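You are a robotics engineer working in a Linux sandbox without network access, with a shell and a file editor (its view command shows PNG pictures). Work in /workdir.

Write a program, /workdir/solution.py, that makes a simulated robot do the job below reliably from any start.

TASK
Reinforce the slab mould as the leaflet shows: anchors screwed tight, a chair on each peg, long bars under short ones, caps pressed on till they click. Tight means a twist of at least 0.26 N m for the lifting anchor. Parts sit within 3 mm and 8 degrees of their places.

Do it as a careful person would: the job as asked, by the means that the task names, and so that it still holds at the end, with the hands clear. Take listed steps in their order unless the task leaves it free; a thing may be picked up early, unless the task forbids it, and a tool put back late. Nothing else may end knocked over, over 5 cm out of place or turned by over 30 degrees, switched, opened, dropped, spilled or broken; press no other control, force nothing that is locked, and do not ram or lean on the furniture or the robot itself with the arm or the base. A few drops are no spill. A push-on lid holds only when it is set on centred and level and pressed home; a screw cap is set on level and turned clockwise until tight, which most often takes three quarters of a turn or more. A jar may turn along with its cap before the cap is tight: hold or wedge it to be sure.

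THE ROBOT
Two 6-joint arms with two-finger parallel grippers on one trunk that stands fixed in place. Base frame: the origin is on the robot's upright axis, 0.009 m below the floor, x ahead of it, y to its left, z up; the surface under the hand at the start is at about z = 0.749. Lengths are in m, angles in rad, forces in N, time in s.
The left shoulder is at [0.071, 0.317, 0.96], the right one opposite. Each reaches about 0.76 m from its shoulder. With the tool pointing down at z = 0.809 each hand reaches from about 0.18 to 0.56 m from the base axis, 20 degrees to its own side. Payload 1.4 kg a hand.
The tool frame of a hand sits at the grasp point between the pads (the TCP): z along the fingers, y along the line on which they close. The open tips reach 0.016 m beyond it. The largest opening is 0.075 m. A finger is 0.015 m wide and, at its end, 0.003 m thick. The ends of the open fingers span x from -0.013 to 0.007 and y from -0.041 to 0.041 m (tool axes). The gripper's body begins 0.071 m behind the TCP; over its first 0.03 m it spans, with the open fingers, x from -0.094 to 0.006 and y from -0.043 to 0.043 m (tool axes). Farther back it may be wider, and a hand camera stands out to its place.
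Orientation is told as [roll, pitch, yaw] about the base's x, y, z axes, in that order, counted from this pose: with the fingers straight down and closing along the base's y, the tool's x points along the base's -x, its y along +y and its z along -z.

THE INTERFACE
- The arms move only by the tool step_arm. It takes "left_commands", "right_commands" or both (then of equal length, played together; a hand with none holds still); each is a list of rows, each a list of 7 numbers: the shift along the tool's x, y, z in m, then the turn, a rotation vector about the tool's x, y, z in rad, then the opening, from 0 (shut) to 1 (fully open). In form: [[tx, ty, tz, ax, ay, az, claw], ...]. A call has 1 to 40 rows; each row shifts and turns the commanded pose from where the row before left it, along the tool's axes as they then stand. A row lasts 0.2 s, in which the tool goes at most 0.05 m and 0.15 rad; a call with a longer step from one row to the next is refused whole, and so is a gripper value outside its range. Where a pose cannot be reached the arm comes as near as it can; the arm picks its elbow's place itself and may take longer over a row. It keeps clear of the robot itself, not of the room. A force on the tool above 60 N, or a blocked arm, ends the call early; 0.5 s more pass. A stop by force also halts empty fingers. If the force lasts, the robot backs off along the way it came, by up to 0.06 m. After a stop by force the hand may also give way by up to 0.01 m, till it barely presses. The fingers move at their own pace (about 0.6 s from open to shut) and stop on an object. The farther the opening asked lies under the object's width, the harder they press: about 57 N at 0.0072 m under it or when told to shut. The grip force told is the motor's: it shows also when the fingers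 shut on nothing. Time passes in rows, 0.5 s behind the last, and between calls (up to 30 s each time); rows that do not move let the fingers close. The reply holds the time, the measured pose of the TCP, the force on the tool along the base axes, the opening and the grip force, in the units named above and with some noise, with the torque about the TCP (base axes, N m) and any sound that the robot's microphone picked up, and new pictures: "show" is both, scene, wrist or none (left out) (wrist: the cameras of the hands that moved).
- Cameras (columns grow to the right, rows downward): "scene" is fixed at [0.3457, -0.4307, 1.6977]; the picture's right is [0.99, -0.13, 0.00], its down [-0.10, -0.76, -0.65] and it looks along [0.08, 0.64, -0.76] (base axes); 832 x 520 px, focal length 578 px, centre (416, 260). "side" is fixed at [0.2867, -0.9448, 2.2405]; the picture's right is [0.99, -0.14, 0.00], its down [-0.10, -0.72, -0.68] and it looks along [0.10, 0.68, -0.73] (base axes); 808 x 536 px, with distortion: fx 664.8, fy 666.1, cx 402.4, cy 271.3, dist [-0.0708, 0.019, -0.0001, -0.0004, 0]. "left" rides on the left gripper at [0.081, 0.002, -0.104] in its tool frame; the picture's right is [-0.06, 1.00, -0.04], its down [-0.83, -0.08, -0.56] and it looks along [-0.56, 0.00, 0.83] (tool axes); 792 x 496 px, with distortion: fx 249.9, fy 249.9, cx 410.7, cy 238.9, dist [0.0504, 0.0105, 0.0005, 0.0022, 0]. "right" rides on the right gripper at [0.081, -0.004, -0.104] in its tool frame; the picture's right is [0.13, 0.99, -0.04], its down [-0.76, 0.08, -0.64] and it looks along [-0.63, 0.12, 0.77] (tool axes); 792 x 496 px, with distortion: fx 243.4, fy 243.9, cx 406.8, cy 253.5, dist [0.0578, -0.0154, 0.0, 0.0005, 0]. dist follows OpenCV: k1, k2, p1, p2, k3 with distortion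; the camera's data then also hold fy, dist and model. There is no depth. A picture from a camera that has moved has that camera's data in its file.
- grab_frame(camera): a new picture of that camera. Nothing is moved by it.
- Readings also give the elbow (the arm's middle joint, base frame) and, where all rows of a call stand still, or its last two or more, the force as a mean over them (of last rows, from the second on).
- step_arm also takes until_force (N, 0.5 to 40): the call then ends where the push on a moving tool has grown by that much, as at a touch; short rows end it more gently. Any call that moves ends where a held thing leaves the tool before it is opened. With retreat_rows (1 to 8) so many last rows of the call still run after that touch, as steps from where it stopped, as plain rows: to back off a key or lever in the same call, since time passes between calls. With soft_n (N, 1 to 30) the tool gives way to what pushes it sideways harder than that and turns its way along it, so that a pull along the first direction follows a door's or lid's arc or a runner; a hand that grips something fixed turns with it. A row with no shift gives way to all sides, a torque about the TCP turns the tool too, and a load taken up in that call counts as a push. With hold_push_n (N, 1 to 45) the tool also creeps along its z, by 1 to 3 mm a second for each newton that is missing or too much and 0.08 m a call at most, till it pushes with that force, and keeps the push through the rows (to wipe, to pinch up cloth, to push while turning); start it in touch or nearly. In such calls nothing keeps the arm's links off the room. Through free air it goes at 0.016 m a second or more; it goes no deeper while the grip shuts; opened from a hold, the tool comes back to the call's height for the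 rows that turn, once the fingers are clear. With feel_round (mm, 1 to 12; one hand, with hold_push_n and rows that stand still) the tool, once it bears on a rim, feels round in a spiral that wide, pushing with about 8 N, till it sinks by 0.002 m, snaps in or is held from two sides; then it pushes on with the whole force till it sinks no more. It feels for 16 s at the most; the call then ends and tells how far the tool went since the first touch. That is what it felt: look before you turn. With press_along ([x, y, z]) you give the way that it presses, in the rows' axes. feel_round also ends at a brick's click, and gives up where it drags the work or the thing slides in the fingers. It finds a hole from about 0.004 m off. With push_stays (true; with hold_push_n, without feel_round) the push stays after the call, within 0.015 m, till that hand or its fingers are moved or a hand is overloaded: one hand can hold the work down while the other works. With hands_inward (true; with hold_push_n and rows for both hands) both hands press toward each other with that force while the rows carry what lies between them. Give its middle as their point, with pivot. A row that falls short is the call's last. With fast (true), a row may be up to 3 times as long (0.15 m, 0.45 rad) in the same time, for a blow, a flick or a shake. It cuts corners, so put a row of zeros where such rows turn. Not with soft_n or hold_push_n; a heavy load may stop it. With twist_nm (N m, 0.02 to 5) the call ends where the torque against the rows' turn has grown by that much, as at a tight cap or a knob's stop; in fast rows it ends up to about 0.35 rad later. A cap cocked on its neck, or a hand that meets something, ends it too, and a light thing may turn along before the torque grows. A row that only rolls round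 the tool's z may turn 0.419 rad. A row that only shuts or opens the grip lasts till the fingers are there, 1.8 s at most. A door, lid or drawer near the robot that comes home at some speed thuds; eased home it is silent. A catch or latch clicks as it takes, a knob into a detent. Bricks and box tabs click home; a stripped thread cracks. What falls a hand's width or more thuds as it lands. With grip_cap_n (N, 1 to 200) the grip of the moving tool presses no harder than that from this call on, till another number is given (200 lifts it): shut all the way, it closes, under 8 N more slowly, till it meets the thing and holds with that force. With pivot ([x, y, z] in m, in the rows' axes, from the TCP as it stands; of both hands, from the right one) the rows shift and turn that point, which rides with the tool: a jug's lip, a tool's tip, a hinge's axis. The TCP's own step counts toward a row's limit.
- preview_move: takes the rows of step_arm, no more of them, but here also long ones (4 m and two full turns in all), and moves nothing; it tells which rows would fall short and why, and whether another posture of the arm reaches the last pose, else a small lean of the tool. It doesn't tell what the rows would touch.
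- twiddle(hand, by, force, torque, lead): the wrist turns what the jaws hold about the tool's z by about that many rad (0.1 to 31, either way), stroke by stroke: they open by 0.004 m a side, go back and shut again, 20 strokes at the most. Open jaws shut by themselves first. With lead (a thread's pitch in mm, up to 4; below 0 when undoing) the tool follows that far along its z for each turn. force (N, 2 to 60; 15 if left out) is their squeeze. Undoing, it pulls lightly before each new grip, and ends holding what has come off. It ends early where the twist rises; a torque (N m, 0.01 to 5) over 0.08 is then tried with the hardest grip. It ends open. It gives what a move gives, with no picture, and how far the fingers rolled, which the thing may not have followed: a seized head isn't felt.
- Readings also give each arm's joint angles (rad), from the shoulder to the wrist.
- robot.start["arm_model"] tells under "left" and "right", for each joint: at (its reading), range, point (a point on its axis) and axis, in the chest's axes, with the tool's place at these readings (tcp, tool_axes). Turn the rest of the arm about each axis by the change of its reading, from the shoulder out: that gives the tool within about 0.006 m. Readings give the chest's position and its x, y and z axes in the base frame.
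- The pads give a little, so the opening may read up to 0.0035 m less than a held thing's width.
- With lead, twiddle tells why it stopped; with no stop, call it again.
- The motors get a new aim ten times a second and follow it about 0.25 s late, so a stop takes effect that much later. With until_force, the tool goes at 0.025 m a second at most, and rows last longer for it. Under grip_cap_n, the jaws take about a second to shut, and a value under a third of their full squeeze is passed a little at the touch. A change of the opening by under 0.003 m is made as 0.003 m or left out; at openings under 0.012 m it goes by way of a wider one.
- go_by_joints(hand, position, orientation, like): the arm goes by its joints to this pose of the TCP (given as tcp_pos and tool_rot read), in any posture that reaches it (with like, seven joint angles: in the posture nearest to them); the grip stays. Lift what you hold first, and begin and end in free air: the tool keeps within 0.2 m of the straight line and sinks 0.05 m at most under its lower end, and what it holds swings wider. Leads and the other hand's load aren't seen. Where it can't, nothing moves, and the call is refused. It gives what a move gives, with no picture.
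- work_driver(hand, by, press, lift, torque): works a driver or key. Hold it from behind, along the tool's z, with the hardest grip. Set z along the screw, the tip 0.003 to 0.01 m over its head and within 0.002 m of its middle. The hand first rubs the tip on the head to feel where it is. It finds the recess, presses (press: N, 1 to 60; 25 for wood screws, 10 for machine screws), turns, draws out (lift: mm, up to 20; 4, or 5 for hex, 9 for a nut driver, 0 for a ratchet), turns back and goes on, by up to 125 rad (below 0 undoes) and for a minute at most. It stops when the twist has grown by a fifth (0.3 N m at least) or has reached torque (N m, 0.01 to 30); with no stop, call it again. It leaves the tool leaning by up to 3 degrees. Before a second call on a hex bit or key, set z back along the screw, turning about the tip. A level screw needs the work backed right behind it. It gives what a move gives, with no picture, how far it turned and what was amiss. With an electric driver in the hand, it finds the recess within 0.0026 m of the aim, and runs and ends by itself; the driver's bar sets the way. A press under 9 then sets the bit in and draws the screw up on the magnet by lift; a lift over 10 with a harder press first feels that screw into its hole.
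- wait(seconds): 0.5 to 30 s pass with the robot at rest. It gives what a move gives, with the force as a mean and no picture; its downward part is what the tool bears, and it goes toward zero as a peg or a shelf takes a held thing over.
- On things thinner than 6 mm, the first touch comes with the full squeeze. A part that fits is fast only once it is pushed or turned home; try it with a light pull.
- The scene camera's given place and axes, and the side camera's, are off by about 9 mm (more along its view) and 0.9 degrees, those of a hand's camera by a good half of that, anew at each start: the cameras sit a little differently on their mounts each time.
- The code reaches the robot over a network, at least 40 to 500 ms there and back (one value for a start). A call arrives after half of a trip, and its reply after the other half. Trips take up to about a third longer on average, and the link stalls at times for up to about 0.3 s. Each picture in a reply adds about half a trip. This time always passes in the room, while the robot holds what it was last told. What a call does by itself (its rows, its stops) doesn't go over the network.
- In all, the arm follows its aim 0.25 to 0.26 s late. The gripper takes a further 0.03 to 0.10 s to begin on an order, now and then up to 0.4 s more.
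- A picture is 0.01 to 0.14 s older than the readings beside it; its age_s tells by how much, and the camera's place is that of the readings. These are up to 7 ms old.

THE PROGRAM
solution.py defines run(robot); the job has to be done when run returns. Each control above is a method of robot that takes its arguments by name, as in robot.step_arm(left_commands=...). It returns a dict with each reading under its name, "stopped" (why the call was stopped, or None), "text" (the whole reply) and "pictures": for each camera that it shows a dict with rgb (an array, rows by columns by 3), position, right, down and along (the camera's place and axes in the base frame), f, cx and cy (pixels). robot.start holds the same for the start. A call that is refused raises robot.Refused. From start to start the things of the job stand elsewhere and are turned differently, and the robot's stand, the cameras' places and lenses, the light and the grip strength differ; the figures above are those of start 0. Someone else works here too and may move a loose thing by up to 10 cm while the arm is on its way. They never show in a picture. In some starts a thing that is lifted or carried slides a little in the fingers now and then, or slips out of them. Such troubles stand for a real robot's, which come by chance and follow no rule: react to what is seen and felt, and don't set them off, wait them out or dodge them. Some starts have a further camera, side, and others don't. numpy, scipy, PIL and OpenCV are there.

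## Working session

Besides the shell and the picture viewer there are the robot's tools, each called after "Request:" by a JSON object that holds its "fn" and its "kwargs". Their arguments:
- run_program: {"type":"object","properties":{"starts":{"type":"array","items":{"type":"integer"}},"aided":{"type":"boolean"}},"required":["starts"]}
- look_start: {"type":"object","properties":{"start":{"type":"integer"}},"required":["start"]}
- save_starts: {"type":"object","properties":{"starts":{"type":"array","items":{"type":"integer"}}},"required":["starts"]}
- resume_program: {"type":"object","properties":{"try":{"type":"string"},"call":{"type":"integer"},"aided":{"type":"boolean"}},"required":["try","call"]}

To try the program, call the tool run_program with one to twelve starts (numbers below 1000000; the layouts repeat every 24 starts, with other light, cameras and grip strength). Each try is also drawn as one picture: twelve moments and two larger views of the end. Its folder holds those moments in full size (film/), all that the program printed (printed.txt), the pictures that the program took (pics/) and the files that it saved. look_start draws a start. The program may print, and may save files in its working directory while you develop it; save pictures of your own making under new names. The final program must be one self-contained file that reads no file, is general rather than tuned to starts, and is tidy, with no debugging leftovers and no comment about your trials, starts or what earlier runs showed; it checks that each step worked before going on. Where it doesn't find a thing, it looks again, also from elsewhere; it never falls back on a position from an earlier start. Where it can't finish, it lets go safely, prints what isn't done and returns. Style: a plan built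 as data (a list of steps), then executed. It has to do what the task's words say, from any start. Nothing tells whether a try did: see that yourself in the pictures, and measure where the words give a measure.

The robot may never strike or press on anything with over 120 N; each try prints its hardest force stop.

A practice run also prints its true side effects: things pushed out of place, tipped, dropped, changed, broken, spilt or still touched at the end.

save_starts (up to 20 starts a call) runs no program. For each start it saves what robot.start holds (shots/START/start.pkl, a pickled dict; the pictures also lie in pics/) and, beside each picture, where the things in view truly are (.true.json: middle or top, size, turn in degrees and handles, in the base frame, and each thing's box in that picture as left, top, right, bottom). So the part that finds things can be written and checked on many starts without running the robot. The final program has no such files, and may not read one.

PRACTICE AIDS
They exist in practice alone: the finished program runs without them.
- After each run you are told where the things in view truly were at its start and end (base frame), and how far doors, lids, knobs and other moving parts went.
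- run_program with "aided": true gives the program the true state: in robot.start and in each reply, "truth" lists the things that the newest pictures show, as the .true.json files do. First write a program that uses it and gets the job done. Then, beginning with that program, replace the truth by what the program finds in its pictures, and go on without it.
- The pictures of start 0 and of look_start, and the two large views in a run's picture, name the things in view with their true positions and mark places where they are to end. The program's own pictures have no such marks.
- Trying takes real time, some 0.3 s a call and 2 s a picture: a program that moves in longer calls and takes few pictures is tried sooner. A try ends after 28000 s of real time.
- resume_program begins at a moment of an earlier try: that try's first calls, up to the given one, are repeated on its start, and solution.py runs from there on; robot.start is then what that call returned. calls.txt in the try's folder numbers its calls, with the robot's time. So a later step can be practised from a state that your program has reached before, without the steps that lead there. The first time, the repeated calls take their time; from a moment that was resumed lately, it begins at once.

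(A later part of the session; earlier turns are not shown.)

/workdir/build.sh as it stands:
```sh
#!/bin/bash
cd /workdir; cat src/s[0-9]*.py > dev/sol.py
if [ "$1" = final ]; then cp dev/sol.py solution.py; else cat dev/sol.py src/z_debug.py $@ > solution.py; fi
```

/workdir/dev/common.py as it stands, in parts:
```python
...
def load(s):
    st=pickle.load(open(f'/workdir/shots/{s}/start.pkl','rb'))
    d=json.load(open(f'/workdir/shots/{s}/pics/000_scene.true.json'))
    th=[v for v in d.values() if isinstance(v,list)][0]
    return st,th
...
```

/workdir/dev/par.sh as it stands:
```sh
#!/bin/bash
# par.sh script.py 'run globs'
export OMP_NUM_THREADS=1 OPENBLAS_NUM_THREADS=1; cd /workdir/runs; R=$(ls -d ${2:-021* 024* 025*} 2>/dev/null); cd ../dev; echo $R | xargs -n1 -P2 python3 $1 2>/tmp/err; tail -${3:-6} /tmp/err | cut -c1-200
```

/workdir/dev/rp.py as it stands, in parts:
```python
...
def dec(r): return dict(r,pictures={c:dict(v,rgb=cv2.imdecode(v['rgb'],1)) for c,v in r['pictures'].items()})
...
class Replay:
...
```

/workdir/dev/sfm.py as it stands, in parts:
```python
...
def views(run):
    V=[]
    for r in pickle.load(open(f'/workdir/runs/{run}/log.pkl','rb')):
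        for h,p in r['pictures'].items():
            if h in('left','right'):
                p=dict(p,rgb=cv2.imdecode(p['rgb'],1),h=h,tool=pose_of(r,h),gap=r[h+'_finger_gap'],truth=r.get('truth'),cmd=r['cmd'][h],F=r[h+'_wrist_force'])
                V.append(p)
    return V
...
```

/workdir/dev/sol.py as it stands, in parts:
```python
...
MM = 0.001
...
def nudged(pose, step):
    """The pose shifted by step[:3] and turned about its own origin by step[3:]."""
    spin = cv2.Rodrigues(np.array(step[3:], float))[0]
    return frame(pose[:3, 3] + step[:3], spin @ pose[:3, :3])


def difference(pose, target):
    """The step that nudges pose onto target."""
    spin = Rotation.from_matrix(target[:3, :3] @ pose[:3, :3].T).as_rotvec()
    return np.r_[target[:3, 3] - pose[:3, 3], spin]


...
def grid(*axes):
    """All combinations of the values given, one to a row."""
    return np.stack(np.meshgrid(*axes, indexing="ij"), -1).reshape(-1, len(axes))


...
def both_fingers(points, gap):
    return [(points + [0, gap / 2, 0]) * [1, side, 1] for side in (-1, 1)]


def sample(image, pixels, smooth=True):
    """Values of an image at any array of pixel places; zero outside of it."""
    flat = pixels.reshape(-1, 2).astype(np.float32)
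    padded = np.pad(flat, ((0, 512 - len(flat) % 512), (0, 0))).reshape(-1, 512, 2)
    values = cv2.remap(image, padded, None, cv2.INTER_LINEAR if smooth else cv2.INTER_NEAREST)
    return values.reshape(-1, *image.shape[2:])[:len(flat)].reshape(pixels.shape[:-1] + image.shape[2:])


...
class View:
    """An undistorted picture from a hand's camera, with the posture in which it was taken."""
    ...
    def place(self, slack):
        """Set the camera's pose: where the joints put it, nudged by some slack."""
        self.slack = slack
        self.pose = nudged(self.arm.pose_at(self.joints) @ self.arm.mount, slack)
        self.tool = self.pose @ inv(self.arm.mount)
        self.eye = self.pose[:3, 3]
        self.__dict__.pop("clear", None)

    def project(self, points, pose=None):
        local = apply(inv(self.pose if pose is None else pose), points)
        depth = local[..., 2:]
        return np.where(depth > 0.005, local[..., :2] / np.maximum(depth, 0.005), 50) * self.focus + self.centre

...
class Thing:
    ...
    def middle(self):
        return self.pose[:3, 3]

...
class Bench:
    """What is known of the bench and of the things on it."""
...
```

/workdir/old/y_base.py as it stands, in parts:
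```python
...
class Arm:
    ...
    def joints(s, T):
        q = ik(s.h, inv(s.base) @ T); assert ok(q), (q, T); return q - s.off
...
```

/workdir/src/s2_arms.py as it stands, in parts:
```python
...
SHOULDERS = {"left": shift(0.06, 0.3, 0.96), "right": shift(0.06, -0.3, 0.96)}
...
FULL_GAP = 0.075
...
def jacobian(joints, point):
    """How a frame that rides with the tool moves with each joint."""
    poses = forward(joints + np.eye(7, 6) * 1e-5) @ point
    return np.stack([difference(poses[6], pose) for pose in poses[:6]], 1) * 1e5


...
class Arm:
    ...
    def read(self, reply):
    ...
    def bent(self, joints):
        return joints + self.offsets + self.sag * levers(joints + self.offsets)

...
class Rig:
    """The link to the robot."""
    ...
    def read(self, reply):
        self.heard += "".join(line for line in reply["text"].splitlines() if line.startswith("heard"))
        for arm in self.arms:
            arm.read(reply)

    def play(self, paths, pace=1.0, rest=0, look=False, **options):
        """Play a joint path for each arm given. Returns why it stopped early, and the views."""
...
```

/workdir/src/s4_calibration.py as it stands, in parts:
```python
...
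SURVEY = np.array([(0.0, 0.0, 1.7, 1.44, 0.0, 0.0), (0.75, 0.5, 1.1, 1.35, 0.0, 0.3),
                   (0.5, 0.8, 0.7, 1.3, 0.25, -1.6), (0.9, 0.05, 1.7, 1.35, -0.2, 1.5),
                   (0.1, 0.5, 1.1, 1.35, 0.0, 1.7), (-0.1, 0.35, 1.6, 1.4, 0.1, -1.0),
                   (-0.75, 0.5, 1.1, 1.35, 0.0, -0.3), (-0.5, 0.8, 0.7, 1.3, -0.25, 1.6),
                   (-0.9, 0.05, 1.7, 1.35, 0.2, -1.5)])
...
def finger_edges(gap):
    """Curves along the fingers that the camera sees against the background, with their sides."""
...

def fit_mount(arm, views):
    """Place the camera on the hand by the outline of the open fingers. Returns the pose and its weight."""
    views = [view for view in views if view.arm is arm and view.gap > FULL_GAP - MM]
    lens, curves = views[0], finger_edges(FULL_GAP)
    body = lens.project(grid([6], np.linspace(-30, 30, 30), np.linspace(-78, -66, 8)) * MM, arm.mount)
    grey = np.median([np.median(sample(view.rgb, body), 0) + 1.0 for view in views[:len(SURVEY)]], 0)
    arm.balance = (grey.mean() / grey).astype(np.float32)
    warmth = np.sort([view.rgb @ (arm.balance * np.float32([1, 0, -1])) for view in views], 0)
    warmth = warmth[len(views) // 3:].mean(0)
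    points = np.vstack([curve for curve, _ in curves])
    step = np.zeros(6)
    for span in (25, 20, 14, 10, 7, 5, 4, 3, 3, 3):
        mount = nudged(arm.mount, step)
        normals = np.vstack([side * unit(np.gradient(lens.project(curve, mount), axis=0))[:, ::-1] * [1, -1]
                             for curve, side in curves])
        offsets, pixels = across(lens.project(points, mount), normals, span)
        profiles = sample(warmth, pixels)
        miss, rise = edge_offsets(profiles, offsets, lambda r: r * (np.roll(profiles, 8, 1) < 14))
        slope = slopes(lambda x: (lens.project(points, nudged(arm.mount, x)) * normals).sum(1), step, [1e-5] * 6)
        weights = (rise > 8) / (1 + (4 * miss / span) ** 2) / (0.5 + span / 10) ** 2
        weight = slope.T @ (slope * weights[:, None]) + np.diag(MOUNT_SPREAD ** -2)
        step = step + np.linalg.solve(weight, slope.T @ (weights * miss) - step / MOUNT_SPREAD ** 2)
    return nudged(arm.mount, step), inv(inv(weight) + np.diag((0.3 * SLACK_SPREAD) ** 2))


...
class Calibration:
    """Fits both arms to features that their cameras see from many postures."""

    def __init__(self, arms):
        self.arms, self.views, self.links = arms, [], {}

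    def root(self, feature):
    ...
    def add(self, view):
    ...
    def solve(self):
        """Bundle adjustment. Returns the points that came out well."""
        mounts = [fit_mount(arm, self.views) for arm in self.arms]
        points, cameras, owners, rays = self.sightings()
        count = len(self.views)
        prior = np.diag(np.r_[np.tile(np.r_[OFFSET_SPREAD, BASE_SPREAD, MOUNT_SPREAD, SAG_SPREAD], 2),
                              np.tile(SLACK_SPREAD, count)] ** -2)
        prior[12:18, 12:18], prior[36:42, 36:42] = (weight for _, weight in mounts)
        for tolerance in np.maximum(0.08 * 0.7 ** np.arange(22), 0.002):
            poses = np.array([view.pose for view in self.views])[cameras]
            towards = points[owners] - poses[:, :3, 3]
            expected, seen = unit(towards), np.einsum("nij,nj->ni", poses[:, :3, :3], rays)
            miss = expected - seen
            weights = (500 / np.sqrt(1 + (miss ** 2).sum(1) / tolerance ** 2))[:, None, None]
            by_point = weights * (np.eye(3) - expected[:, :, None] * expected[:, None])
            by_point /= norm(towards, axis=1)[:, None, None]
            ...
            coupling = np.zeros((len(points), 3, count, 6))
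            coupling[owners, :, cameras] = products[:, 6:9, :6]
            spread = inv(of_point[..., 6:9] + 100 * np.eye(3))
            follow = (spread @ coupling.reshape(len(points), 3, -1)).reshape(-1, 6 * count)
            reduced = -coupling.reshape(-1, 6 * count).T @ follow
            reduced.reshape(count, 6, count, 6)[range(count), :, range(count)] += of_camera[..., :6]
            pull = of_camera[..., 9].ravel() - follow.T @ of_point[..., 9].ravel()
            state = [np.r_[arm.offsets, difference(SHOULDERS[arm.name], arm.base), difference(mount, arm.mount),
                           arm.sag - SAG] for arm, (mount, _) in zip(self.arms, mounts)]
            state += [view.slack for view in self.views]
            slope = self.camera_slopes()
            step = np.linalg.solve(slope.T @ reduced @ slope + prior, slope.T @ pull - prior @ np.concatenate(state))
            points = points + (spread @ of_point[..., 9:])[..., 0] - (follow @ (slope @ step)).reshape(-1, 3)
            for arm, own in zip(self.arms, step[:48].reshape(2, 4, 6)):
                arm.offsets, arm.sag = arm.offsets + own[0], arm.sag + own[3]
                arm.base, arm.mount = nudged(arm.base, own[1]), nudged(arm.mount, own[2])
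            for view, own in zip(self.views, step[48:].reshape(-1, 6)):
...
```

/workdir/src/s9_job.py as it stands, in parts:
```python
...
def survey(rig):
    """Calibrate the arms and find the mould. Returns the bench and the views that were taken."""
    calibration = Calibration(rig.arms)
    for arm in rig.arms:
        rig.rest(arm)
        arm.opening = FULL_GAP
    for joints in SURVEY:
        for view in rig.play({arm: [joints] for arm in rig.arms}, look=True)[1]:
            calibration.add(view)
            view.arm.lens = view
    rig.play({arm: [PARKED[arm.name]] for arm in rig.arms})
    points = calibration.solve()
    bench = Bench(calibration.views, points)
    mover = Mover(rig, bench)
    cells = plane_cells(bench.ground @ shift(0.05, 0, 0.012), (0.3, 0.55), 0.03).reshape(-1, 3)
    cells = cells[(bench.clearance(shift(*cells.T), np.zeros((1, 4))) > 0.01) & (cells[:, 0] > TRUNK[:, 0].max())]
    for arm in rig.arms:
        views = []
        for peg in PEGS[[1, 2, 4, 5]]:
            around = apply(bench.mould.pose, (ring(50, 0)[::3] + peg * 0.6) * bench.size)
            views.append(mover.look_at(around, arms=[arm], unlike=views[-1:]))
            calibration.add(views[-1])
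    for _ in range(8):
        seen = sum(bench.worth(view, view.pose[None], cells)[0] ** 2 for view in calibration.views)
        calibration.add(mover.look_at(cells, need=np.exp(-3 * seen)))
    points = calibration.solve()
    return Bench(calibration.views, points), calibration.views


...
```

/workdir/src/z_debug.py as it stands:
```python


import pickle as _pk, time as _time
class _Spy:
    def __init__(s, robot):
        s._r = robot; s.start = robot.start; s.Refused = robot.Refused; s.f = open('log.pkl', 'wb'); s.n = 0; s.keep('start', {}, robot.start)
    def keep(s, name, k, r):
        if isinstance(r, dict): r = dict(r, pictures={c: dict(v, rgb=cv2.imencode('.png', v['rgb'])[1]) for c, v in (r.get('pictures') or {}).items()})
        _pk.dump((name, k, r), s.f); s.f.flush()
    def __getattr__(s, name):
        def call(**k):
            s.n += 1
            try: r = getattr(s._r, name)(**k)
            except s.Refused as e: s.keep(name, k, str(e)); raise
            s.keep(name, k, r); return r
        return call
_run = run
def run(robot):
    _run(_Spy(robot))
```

View /workdir/v/a.png

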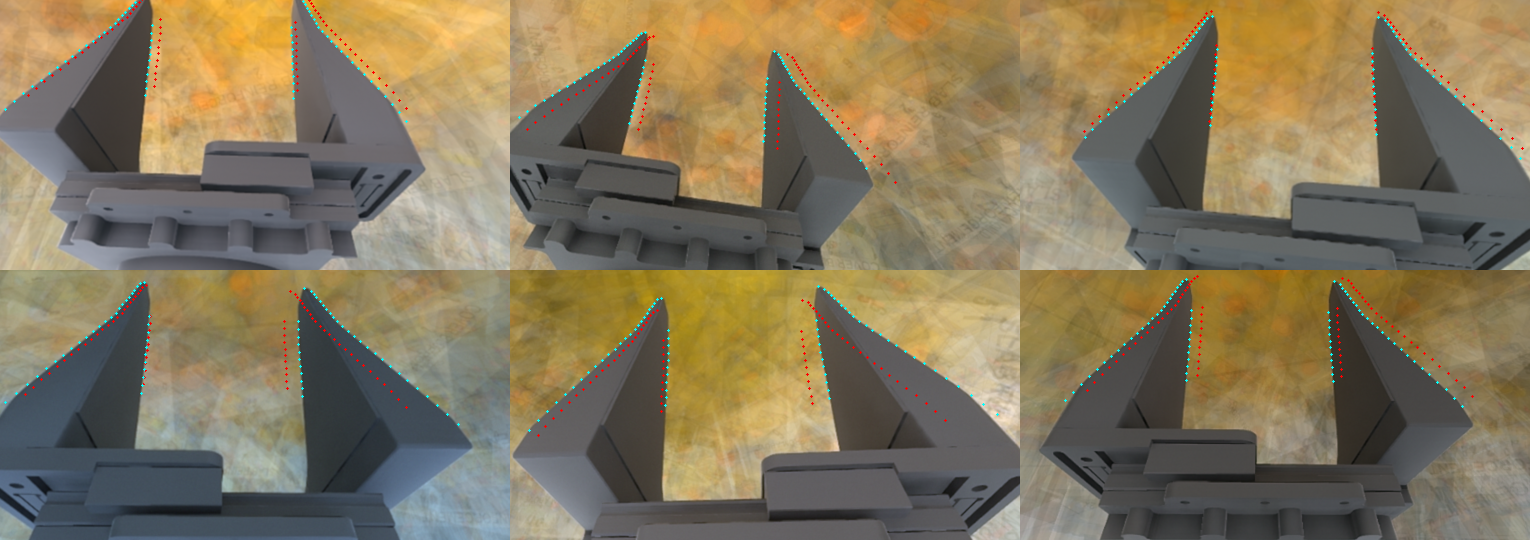

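```bash
cd /workdir && python3 - <<'EOF'
p='src/s4_calibration.py'; s=open(p).read()
a=s.index('def fit_mount'); b=s.index('        normals = np.vstack([side')
s=s[:a]+'''def fit_mount(arm, views):
    """Place the camera on the hand by the open fingers' outline, and balance its colours by their grey.

    Returns the camera's pose in the tool's frame, and how firmly that is known.
    """
    lens, curves = views[0], finger_edges(FULL_GAP)
    points = np.vstack([curve for curve, _ in curves])
    faces = np.vstack(both_fingers(grid([8], np.arange(8, 16), np.arange(-68, -52)) * MM, FULL_GAP))
    step = np.zeros(6)
    for span in (30, 25, 20, 14, 10, 7, 5, 4, 3, 3, 3):
        mount = nudged(arm.mount, step)
        grey = np.mean([np.median(sample(view.rgb, lens.project(faces, mount)), 0) + 1.0 for view in views], 0)
        arm.balance = (grey.mean() / grey).astype(np.float32)
        warmth = np.sort([view.rgb @ (arm.balance * np.float32([1, 0, -1])) for view in views], 0)
        warmth = warmth[len(views) // 3:].mean(0)
'''+s[b:]
s=s.replace('''    def __init__(self, arms):
        self.arms, self.views, self.links = arms, [], {}
''','''    def __init__(self, arms, views):
        self.arms, self.views, self.links = arms, [], {}
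        self.mounts = [fit_mount(arm, [view for view in views if view.arm is arm]) for arm in arms]
        for arm, (mount, _) in zip(arms, self.mounts):
            arm.mount = mount
        for view in views:
            view.place(view.slack)
            view.arm.lens = view
            self.add(view)
''').replace("        mounts = [fit_mount(arm, self.views) for arm in self.arms]\n","").replace("weight in mounts)","weight in self.mounts)").replace("zip(self.arms, mounts)","zip(self.arms, self.mounts)")
open(p,'w').write(s)
p='src/s9_job.py'; s=open(p).read()
s=s.replace("    calibration = Calibration(rig.arms)\n","").replace('''    for joints in SURVEY:
        for view in rig.play({arm: [joints] for arm in rig.arms}, look=True)[1]:
            calibration.add(view)
            view.arm.lens = view
''','''    views = [view for joints in SURVEY for view in rig.play({arm: [joints] for arm in rig.arms}, look=True)[1]]
    calibration = Calibration(rig.arms, views)
''')
open(p,'w').write(s)
EOF
./build.sh; cd dev; cat > t1.py <<'EOF'
from rp import *
for run in sys.argv[1:]:
    t=time.time(); R=Replay(run); rig=Rig(R); V=[]; truth=R.start['truth']
    for n,k,r in R.it:
        if isinstance(r,str): continue
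        r=dec(r); rig.read(r)
        for a in rig.arms:
            if a.name in r['pictures'] and len(V)<34:
                V.append(View(a,r['pictures'][a.name]))
                if len(V)==18: cal=Calibration(rig.arms,V); cal.solve()
                if len(V)>18: cal.add(V[-1])
    P=cal.solve(); b=Bench(cal.views,P); rig.robot=None
    for v in cal.views: v.features=[(a,None) for a,_ in v.features]
    z=P[np.abs(P[:,2]-b.height)<.005,2]; f=P[np.abs(P[:,2]-b.mould.middle[2])<.004,2]
    print(run,cal.stats[0],'res %.2f'%(cal.stats[1]*1e3),'slack',(np.std([v.slack for v in cal.views],0)*1e3).round(2),'size %.4f'%(b.size*310/max(max(t['size']) for t in truth)),'table %.1f floor %.1f'%((np.median(z)-b.height)*1e3,(np.median(f)-b.mould.middle[2])*1e3))
    pickle.dump((rig,b,cal.views,truth),open(f'../runs/{run}/cal.pkl','wb')); pickle.dump((rig,cal,truth),open(f'../runs/{run}/raw.pkl','wb'))
EOF
./par.sh t1.py; python3 -c "
from rp import *
for r in ('024_start248','024_start246','024_start241'): print([(p['f'],p['dist'],p['model']) for k,p in Replay(r).start['pictures'].items() if k in('left','right')])"
```

```text
021_start240 1033 res 0.71 slack [0.32 0.31 0.4  1.07 1.18 1.13] size 0.9996 table -0.8 floor -0.5
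021_start244 1405 res 0.73 slack [0.31 0.24 0.34 1.09 1.36 0.72] size 1.0004 table -0.2 floor -0.4
024_start241 1265 res 0.82 slack [0.25 0.17 0.2  0.76 0.81 0.43] size 1.0009 table -0.5 floor -0.3
024_start242 1307 res 0.76 slack [0.23 0.26 0.25 0.76 0.82 0.78] size 1.0013 table -0.5 floor -0.5
024_start243 704 res 0.89 slack [0.33 0.18 0.24 0.62 0.93 0.65] size 1.0013 table -0.3 floor -0.1
024_start245 1356 res 0.70 slack [0.26 0.24 0.24 0.87 0.74 0.65] size 1.0029 table -0.8 floor -0.4
024_start246 899 res 0.74 slack [0.35 0.42 0.38 1.22 0.96 1.08] size 1.0001 table -0.4 floor -0.4
024_start247 1449 res 0.72 slack [0.36 0.26 0.17 0.65 0.85 0.77] size 0.9993 table -0.2 floor -0.5
024_start248 809 res 0.90 slack [1.27 0.58 0.43 1.08 2.84 1.71] size 1.0087 table 0.6 floor -0.7
024_start249 1032 res 0.73 slack [0.23 0.16 0.16 0.72 0.64 0.53] size 1.0014 table -0.3 floor -0.3
024_start250 1140 res 0.77 slack [0.24 0.24 0.17 0.78 0.68 0.49] size 0.9980 table -0.5 floor -0.4
024_start251 1415 res 0.76 slack [0.22 0.34 0.18 0.72 0.76 1.12] size 0.9996 table -0.5 floor -0.3
024_start252 1124 res 0.70 slack [0.23 0.2  0.16 0.76 0.76 0.49] size 1.0011 table -0.4 floor -0.5
[(259.6, array([ 0.0446, -0.011 , -0.0015, -0.0001,  0.    ]), 'radial'), (263.4, array([ 0.067 , -0.0089,  0.0005, -0.0015,  0.    ]), 'radial')]
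[(261.4, array([ 0.0271, -0.0017, -0.0011,  0.0007,  0.    ]), 'radial'), (295.0, array([ 0.063 , -0.0282,  0.0004, -0.0012,  0.    ]), 'radial')]
[(217.8, array([ 0.0336, -0.0003, -0.0008, -0.0011,  0.    ]), 'radial'), (253.4, array([-0.0007, -0.0027, -0.0003,  0.0028,  0.    ]), 'radial')]
```

```bash
cd /workdir/dev; python3 - <<'EOF'
from rp import *
run='024_start248'
rig,cal,truth=pickle.load(open(f'../runs/{run}/raw.pkl','rb')); sol.SLACK_SPREAD*=6; cal.solve(); cal.solve(); print(cal.stats[1]); a=rig.arms[0]; print(a.offsets,a.sag,difference(SHOULDERS['left'],a.base))
R=Replay(run); r2=Rig(R); M=[]
for n,k,r in R.it:
    q=r2.arms[0].motors; r2.read(r)
    if 'left' in r['pictures']: M.append((r2.arms[0].motors-q,r['left_wrist_torque'],r['left_wrist_force'],r['pictures']['left']['age_s']))
for v,(d,t,f,age) in zip([v for v in cal.views if v.arm is a],M):
    print((np.linalg.solve(jacobian(a.bent(v.joints),a.mount),v.slack)*1e3).round().astype(int),v.joints.round(2),d[1:4].round(2),(jacobian(v.joints,np.eye(4)).T@np.r_[f,t])[1:4].round(2))
EOF
```

```text
0.0007962354999823344
[ 0.015   0.0071 -0.0086  0.0915 -0.0138  0.0286] [0.     0.0176 0.0158 0.0961 0.1206 0.    ] [-0.0018  0.0038 -0.0093 -0.0059 -0.0132  0.0003]
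[ 3  4 -3 -8  2  2] [ 0.01  0.02  1.68  1.45 -0.    0.01] [-0.1   0.03  0.06] [-0.24 -1.   -0.68]
[-4  4 -7  0  2 -6] [0.75 0.5  1.09 1.37 0.   0.3 ] [ 0.48 -0.59 -0.08] [0.27 0.8  0.7 ]
[  2 -14  17   5   5   2] [ 0.51  0.78  0.73  1.28  0.23 -1.59] [ 0.28 -0.36 -0.08] [1.79 2.58 2.23]
[-3  1  0 -1 -3 -4] [ 0.89  0.07  1.69  1.36 -0.19  1.48] [-0.71  0.96  0.07] [-0.2  -0.42 -0.21]
[  2   9 -18   7  -5   1] [0.1  0.49 1.12 1.34 0.   1.69] [ 0.42 -0.57 -0.02] [0.73 1.45 1.08]
[ 0  6 -7 -2  6  0] [-0.09  0.36  1.6   1.4   0.08 -0.99] [-0.13  0.48  0.06] [ 0.03 -0.84 -0.79]
[  4   7 -15   7   3   5] [-0.74  0.5   1.09  1.37 -0.   -0.31] [ 0.14 -0.5  -0.03] [0.42 1.04 0.89]
[ -6 -23  42 -14  -4  -3] [-0.51  0.8   0.68  1.32 -0.23  1.6 ] [ 0.3  -0.42 -0.05] [0.49 0.77 0.72]
[ 5  4 -5  2  5  5] [-0.88  0.06  1.68  1.36  0.18 -1.48] [-0.74  1.01  0.04] [-0.1  -0.99 -0.85]
[  6   4 -12   4  -5   9] [-0.93  0.99  0.83  0.96  0.17  1.56] [ 0.98 -0.77 -0.43] [-1.   -0.95 -0.54]
[ 5  3 -7  2  0  4] [-0.62  0.87  1.03  1.06 -0.2   0.24] [-0.11  0.2   0.1 ] [-0.07 -0.6  -0.67]
[  3  13 -23  16   6   4] [-0.65  0.64  1.24  1.08 -0.04 -1.67] [-0.24  0.22  0.02] [-0.83 -2.04 -1.6 ]
[ -13 -111  226 -111   -3   -9] [-0.51  1.16  0.49  1.46 -0.18  0.33] [ 0.52 -0.75  0.38] [1.07 1.54 1.5 ]
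[  2   3 -10   0  -4   3] [-0.18  0.45  1.32  0.84  0.46  1.48] [ 0.43 -0.26 -0.57] [0.43 0.96 0.66]
[  2 -20  32  -9  -3   4] [ 0.31  0.9   0.9   0.82 -0.23  1.58] [ 0.9  -0.7  -0.57] [1.43 2.02 1.54]
[ 2 -6  5  0 -6  2] [0.05 0.6  0.9  1.18 0.12 1.75] [ 0.59 -0.69 -0.22] [0.56 1.33 1.25]
[ 4  2 -3 -3 -4  1] [-0.06  0.59  1.05  1.14 -0.1   1.42] [-0.01  0.14 -0.04] [-1.04 -1.79 -1.35]
```

```bash
cd /workdir && ls && ls src dev runs && cat build.sh && cat src/s1_geometry.py src/s2_arms.py
```

```text
build.sh
dev
last.sh
old
pics
runs
shots
solution.py
src
start0
v
dev:
align.py
cal10.py
common.py
e1.py
errfit.py
errm.py
fing.py
fr.py
g0.py
k0.py
mont.py
mounts.pkl
ortho.py
par.sh
plot.py
rp.py
sfm.py
shp.py
sol.py
t1.py
t10.py
t11.py
t12.py
t2.py
t3.py
t4.py
t5.py
t6.py
t7.py
t8.py
t9.py
top.py
x_hyst.py
x_servo.py

runs:
004_start1
005_start10
005_start5
005_start6
006_start10
007_start10
008_start10
009_start10
009_start5
010_start10
010_start5
011_start10
012_start10
013_start10
014_start10
015_start10
016_start10
017_start10
018_start10
019_start10
020_start240
020_start244
020_start251
020_start255
020_start258
020_start262
021_start240
021_start244
022_start241
023_start241
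024_start241
024_start242
024_start243
024_start245
024_start246
024_start247
024_start248
024_start249
024_start250
024_start251
024_start252

src:
s1_geometry.py
s2_arms.py
s3_view.py
s4_calibration.py
s5_things.py
s6_finding.py
s7_moving.py
s9_job.py
z_debug.py
#!/bin/bash
cd /workdir; cat src/s[0-9]*.py > dev/sol.py
if [ "$1" = final ]; then cp dev/sol.py solution.py; else cat dev/sol.py src/z_debug.py $@ > solution.py; fi
"""Reinforce the slab mould: anchors, chairs, long bars, short bars, caps.

The hand cameras survey the bench and calibrate the arms. The job is then laid out as a list
of steps. Each step plans its grasps and regrasps, seats one part and checks the result.
Lengths are in metres, angles in radians, and poses are 4 x 4 matrices.
"""
import itertools
from dataclasses import dataclass, field, replace
from functools import cached_property

import cv2
import numpy as np
from numpy.linalg import inv, norm
from scipy.linalg import block_diag
from scipy.spatial import ConvexHull
from scipy.spatial.transform import Rotation

PI = np.pi
MM = 0.001
UP = np.array([0.0, 0.0, 1.0])


class Trouble(Exception):
    """An action did not have the effect that it should have had."""


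# ---------------------------------------------------------------------------- geometry

def turn(axis, angle):
    """Rotations about coordinate axis 0, 1 or 2."""
    out = np.tile(np.eye(4), np.shape(angle) + (1, 1))
    i, j = (axis + 1) % 3, (axis + 2) % 3
    out[..., i, i] = out[..., j, j] = np.cos(angle)
    out[..., j, i] = np.sin(angle)
    out[..., i, j] = -out[..., j, i]
    return out


def shift(x=0.0, y=0.0, z=0.0):
    """Translations."""
    offset = np.stack(np.broadcast_arrays(x, y, z), -1)
    out = np.tile(np.eye(4), offset.shape[:-1] + (1, 1))
    out[..., :3, 3] = offset
    return out


def frame(position, axes):
    out = shift(*position)
    out[:3, :3] = axes
    return out


def nudged(pose, step):
    """The pose shifted by step[:3] and turned about its own origin by step[3:]."""
    spin = cv2.Rodrigues(np.array(step[3:], float))[0]
    return frame(pose[:3, 3] + step[:3], spin @ pose[:3, :3])


def difference(pose, target):
    """The step that nudges pose onto target."""
    spin = Rotation.from_matrix(target[:3, :3] @ pose[:3, :3].T).as_rotvec()
    return np.r_[target[:3, 3] - pose[:3, 3], spin]


def apply(pose, points):
    """Points moved by one pose, or a list of points moved by each of several poses."""
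    if pose.ndim == 2:
        return np.asarray(points) @ pose[:3, :3].T + pose[:3, 3]
    return points @ np.swapaxes(pose[..., :3, :3], -1, -2) + pose[..., None, :3, 3]


def unit(vectors):
    return vectors / np.maximum(norm(vectors, axis=-1, keepdims=True), 1e-12)


def wrap(angle, period=2 * PI):
    return (angle + period / 2) % period - period / 2


def heading(vector):
    return np.arctan2(vector[..., 1], vector[..., 0])


def grid(*axes):
    """All combinations of the values given, one to a row."""
    return np.stack(np.meshgrid(*axes, indexing="ij"), -1).reshape(-1, len(axes))


def slopes(function, x, steps):
    """Jacobian of a function by forward differences."""
    here = function(x)
    return np.stack([(function(x + e * s) - here) / s for e, s in zip(np.eye(len(x)), steps)], -1)


def fit_plane(points, tolerance, accept):
    """Point, normal and members of the best-filled plane whose normal is acceptable."""
    if len(points) < 12:
        return None
    a, b, c = points[np.random.default_rng(0).integers(len(points), size=(3, 600))]
    normals = unit(np.cross(b - a, c - a))
    members = np.abs(points @ normals.T - (a * normals).sum(1)) < tolerance
    members = members[:, np.argmax(members.sum(0) * accept(normals))]
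    for _ in range(5):
        if members.sum() < 12:
            return None
        centre = points[members].mean(0)
        normal = np.linalg.svd(points[members] - centre, full_matrices=False)[2][2]
        members = np.abs((points - centre) @ normal) < tolerance
    return centre, normal * np.sign(normal[2]), members


# ---------------------------------------------------------------------------- arms

SHOULDERS = {"left": shift(0.06, 0.3, 0.96), "right": shift(0.06, -0.3, 0.96)}
SHOULDER_OUT, UPPER_ARM, FOREARM, WRIST_LINK = 0.02, 0.264, (0.245, 0.0, 0.06), 0.074
WRIST_TO_TCP = np.array([0.044, 0.0, 0.1664])
WRIST_TO_WEIGHT = 0.066
JOINT_LOW = np.array([-2.0, -1.536, 0.24, -1.536, -1.536, -2.059])
JOINT_HIGH = np.array([2.0, 2.059, 3.054, 1.536, 1.536, 2.059])
STIFFNESS = np.array([80.0, 80.0, 80.0, 10.0, 10.0, 10.0])
BACKLASH = np.array([2.5, 0.7, 0.3, 0.3, 1.0, 0.9]) * 1e-3
FRICTION = np.array([5.0, 11.0, 5.5, 5.5, 5.5, 6.5]) * 1e-3
SAG = np.array([0.0, 0.017, 0.02, 0.085, 0.135, 0.0])
FULL_GAP = 0.075


def forward(joints):
    """Tool poses in the shoulder's frame."""
    q = np.moveaxis(np.asarray(joints, float), -1, 0)
    return (turn(2, q[0]) @ shift(SHOULDER_OUT) @ turn(1, q[1]) @ shift(z=UPPER_ARM)
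            @ turn(1, q[2] - PI / 2) @ shift(*FOREARM) @ turn(1, q[3]) @ shift(WRIST_LINK)
            @ turn(2, q[4]) @ turn(0, q[5]) @ turn(1, PI / 2) @ shift(*WRIST_TO_TCP))


def inverse(poses):
    """Joint angles for tool poses in the shoulder's frame; NaN where out of reach."""
    axes = poses[..., :3, :3]
    wrist = poses[..., :3, 3] - axes @ WRIST_TO_TCP
    swing = heading(wrist)
    m = turn(2, -swing)[..., :3, :3] @ axes @ turn(1, -PI / 2)[:3, :3]
    pitch = np.arctan2(-m[..., 2, 0], m[..., 0, 0])
    out = norm(wrist[..., :2], axis=-1) - SHOULDER_OUT - WRIST_LINK * np.cos(pitch)
    up = wrist[..., 2] + WRIST_LINK * np.sin(pitch)
    fore = norm(FOREARM)
    cosine = (out ** 2 + up ** 2 - UPPER_ARM ** 2 - fore ** 2) / (2 * UPPER_ARM * fore)
    bend = np.arccos(np.where(np.abs(cosine) <= 1, cosine, np.nan))
    lift = np.arctan2(out, up) - np.arctan2(fore * np.sin(bend), UPPER_ARM + fore * cosine)
    elbow = bend + np.arctan2(FOREARM[2], FOREARM[0])
    return np.stack([swing, lift, elbow, pitch - lift - elbow + PI / 2,
                     np.arcsin(np.clip(m[..., 1, 0], -1, 1)),
                     np.arctan2(-m[..., 1, 2], m[..., 1, 1])], -1)


def levers(joints):
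    """The levers on which the hand's weight bends the second to the fifth joint."""
    _, lift, elbow, wrist, sway, _ = np.moveaxis(joints, -1, 0)
    pitch = lift + elbow + wrist - PI / 2
    hand = (WRIST_LINK + WRIST_TO_WEIGHT * np.cos(sway)) * np.cos(pitch)
    fore = hand + FOREARM[0] * np.sin(lift + elbow) - FOREARM[2] * np.cos(lift + elbow)
    return np.stack([0 * lift, fore + UPPER_ARM * np.sin(lift), fore, hand,
                     -WRIST_TO_WEIGHT * np.sin(sway) * np.sin(pitch), 0 * lift], -1)


def joint_room(joints):
    """How far the joints stay from their limits; negative where they can't be taken."""
    room = np.minimum(joints - JOINT_LOW, JOINT_HIGH - joints).min(-1)
    return np.nan_to_num(room, nan=-1.0)


def jacobian(joints, point):
    """How a frame that rides with the tool moves with each joint."""
    poses = forward(joints + np.eye(7, 6) * 1e-5) @ point
    return np.stack([difference(poses[6], pose) for pose in poses[:6]], 1) * 1e5


def camera_pose(picture):
    axes = np.stack([picture[key] for key in ("right", "down", "along")], 1)
    return frame(picture["position"], Rotation.from_matrix(axes).as_matrix())


class Arm:
    """One arm: its readings, its commanded pose and its calibration."""

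    def __init__(self, name, reply):
        self.name = name
        self.base = SHOULDERS[name]
        self.offsets, self.sag = np.zeros(6), SAG
        self.links = self.bracket = None
        self.read(reply)
        self.command = self.motors
        self.opening = self.gap
        self.bias = np.zeros(6)
        self.balance = np.ones(3, np.float32)
        self.held = self.hold = self.lens = None
        self.mount = self.bracket = inv(self.tool) @ camera_pose(reply["pictures"][name])

    def read(self, reply):
        self.position, self.orientation, self.force, self.torque, self.gap = (
            np.array(reply[f"{self.name}_{key}"], float)[()]
            for key in ("tcp_pos", "tool_rot", "wrist_force", "wrist_torque", "finger_gap"))
        axes = Rotation.from_euler("xyz", self.orientation).as_matrix() * [-1, 1, -1]
        if self.bracket is not None and self.name in (reply.get("pictures") or ()):
            axes = (camera_pose(reply["pictures"][self.name]) @ inv(self.bracket))[:3, :3]
        self.motors = self.joints_as_read(frame(self.position, axes), reply)
        last = self.motors if self.links is None else self.links
        self.links = np.clip(last, self.motors - BACKLASH, self.motors + BACKLASH)

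    def joints_as_read(self, pose, reply):
        """The pose is read more finely than the angles, but says little of a straight arm."""
        joints = inverse(inv(SHOULDERS[self.name]) @ pose)
        if joints[2] > 0.33:
            return joints
        swing, lift, _, elbow, pitch = reply[f"{self.name}_joint angles"][:5]
        return np.r_[joints[0], lift, elbow, pitch, joints[4:]]

    @property
    def tool(self):
        return self.pose_at(self.links)

    def bent(self, joints):
        return joints + self.offsets + self.sag * levers(joints + self.offsets)

    def pose_at(self, joints):
        return self.base @ forward(self.bent(joints))

    def joints_for(self, poses):
        joints = inverse(inv(self.base) @ poses)
        return joints - self.offsets - self.sag * levers(joints - self.sag * levers(joints))

    def rows_along(self, path, pace):
        """Rows that take the commanded pose through a list of joint angles."""
        rows, claw = [], float(np.clip(self.opening / FULL_GAP, 0, 1))
        for joints in path:
            probe = forward(np.linspace(self.command, joints, 9))
            steps = np.array([difference(a, b) for a, b in zip(probe, probe[1:])]) * 8
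            count = max(norm(steps[:, :3], axis=1).max() / 0.042, norm(steps[:, 3:], axis=1).max() / 0.135)
            poses = forward(np.linspace(self.command, joints, int(count / pace) + 2))
            rows += [[*difference(np.eye(4), step).tolist(), claw] for step in inv(poses[:-1]) @ poses[1:]]
            self.command = np.array(joints, float)
        return rows


class Rig:
    """The link to the robot."""

    def __init__(self, robot):
        self.robot = robot
        self.arms = [Arm(name, robot.start) for name in SHOULDERS]
        self.heard = ""

    def read(self, reply):
        self.heard += "".join(line for line in reply["text"].splitlines() if line.startswith("heard"))
        for arm in self.arms:
            arm.read(reply)

    def play(self, paths, pace=1.0, rest=0, look=False, **options):
        """Play a joint path for each arm given. Returns why it stopped early, and the views."""
        rows = {arm: arm.rows_along(path, pace) for arm, path in paths.items()}
        count = max(map(len, rows.values())) + rest + 2 * look
        for own in rows.values():
            own += [[0.0] * 6 + own[-1][6:]] * (count - len(own))
        for first in range(0, count, 40):
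            commands = {f"{arm.name}_commands": own[first:first + 40] for arm, own in rows.items()}
            show = "wrist" if look and first + 40 >= count else "none"
            reply = self.robot.step_arm(**commands, show=show, **options)
            self.read(reply)
            if reply["stopped"] or "commanded pose" in reply["text"]:
                for arm in paths:
                    self.rest(arm)
                return reply["stopped"] or "the hand fell short", []
        return None, [View(arm, reply["pictures"][arm.name]) for arm in paths if look]

    def rest(self, arm):
        """Command the arm to stay just where it is."""
        arm.command, arm.bias = arm.motors, np.zeros(6)
        try:
            self.read(self.robot.go_by_joints(hand=arm.name, position=arm.position.tolist(),
                                              orientation=arm.orientation.tolist()))
        except self.robot.Refused:
            pass
```

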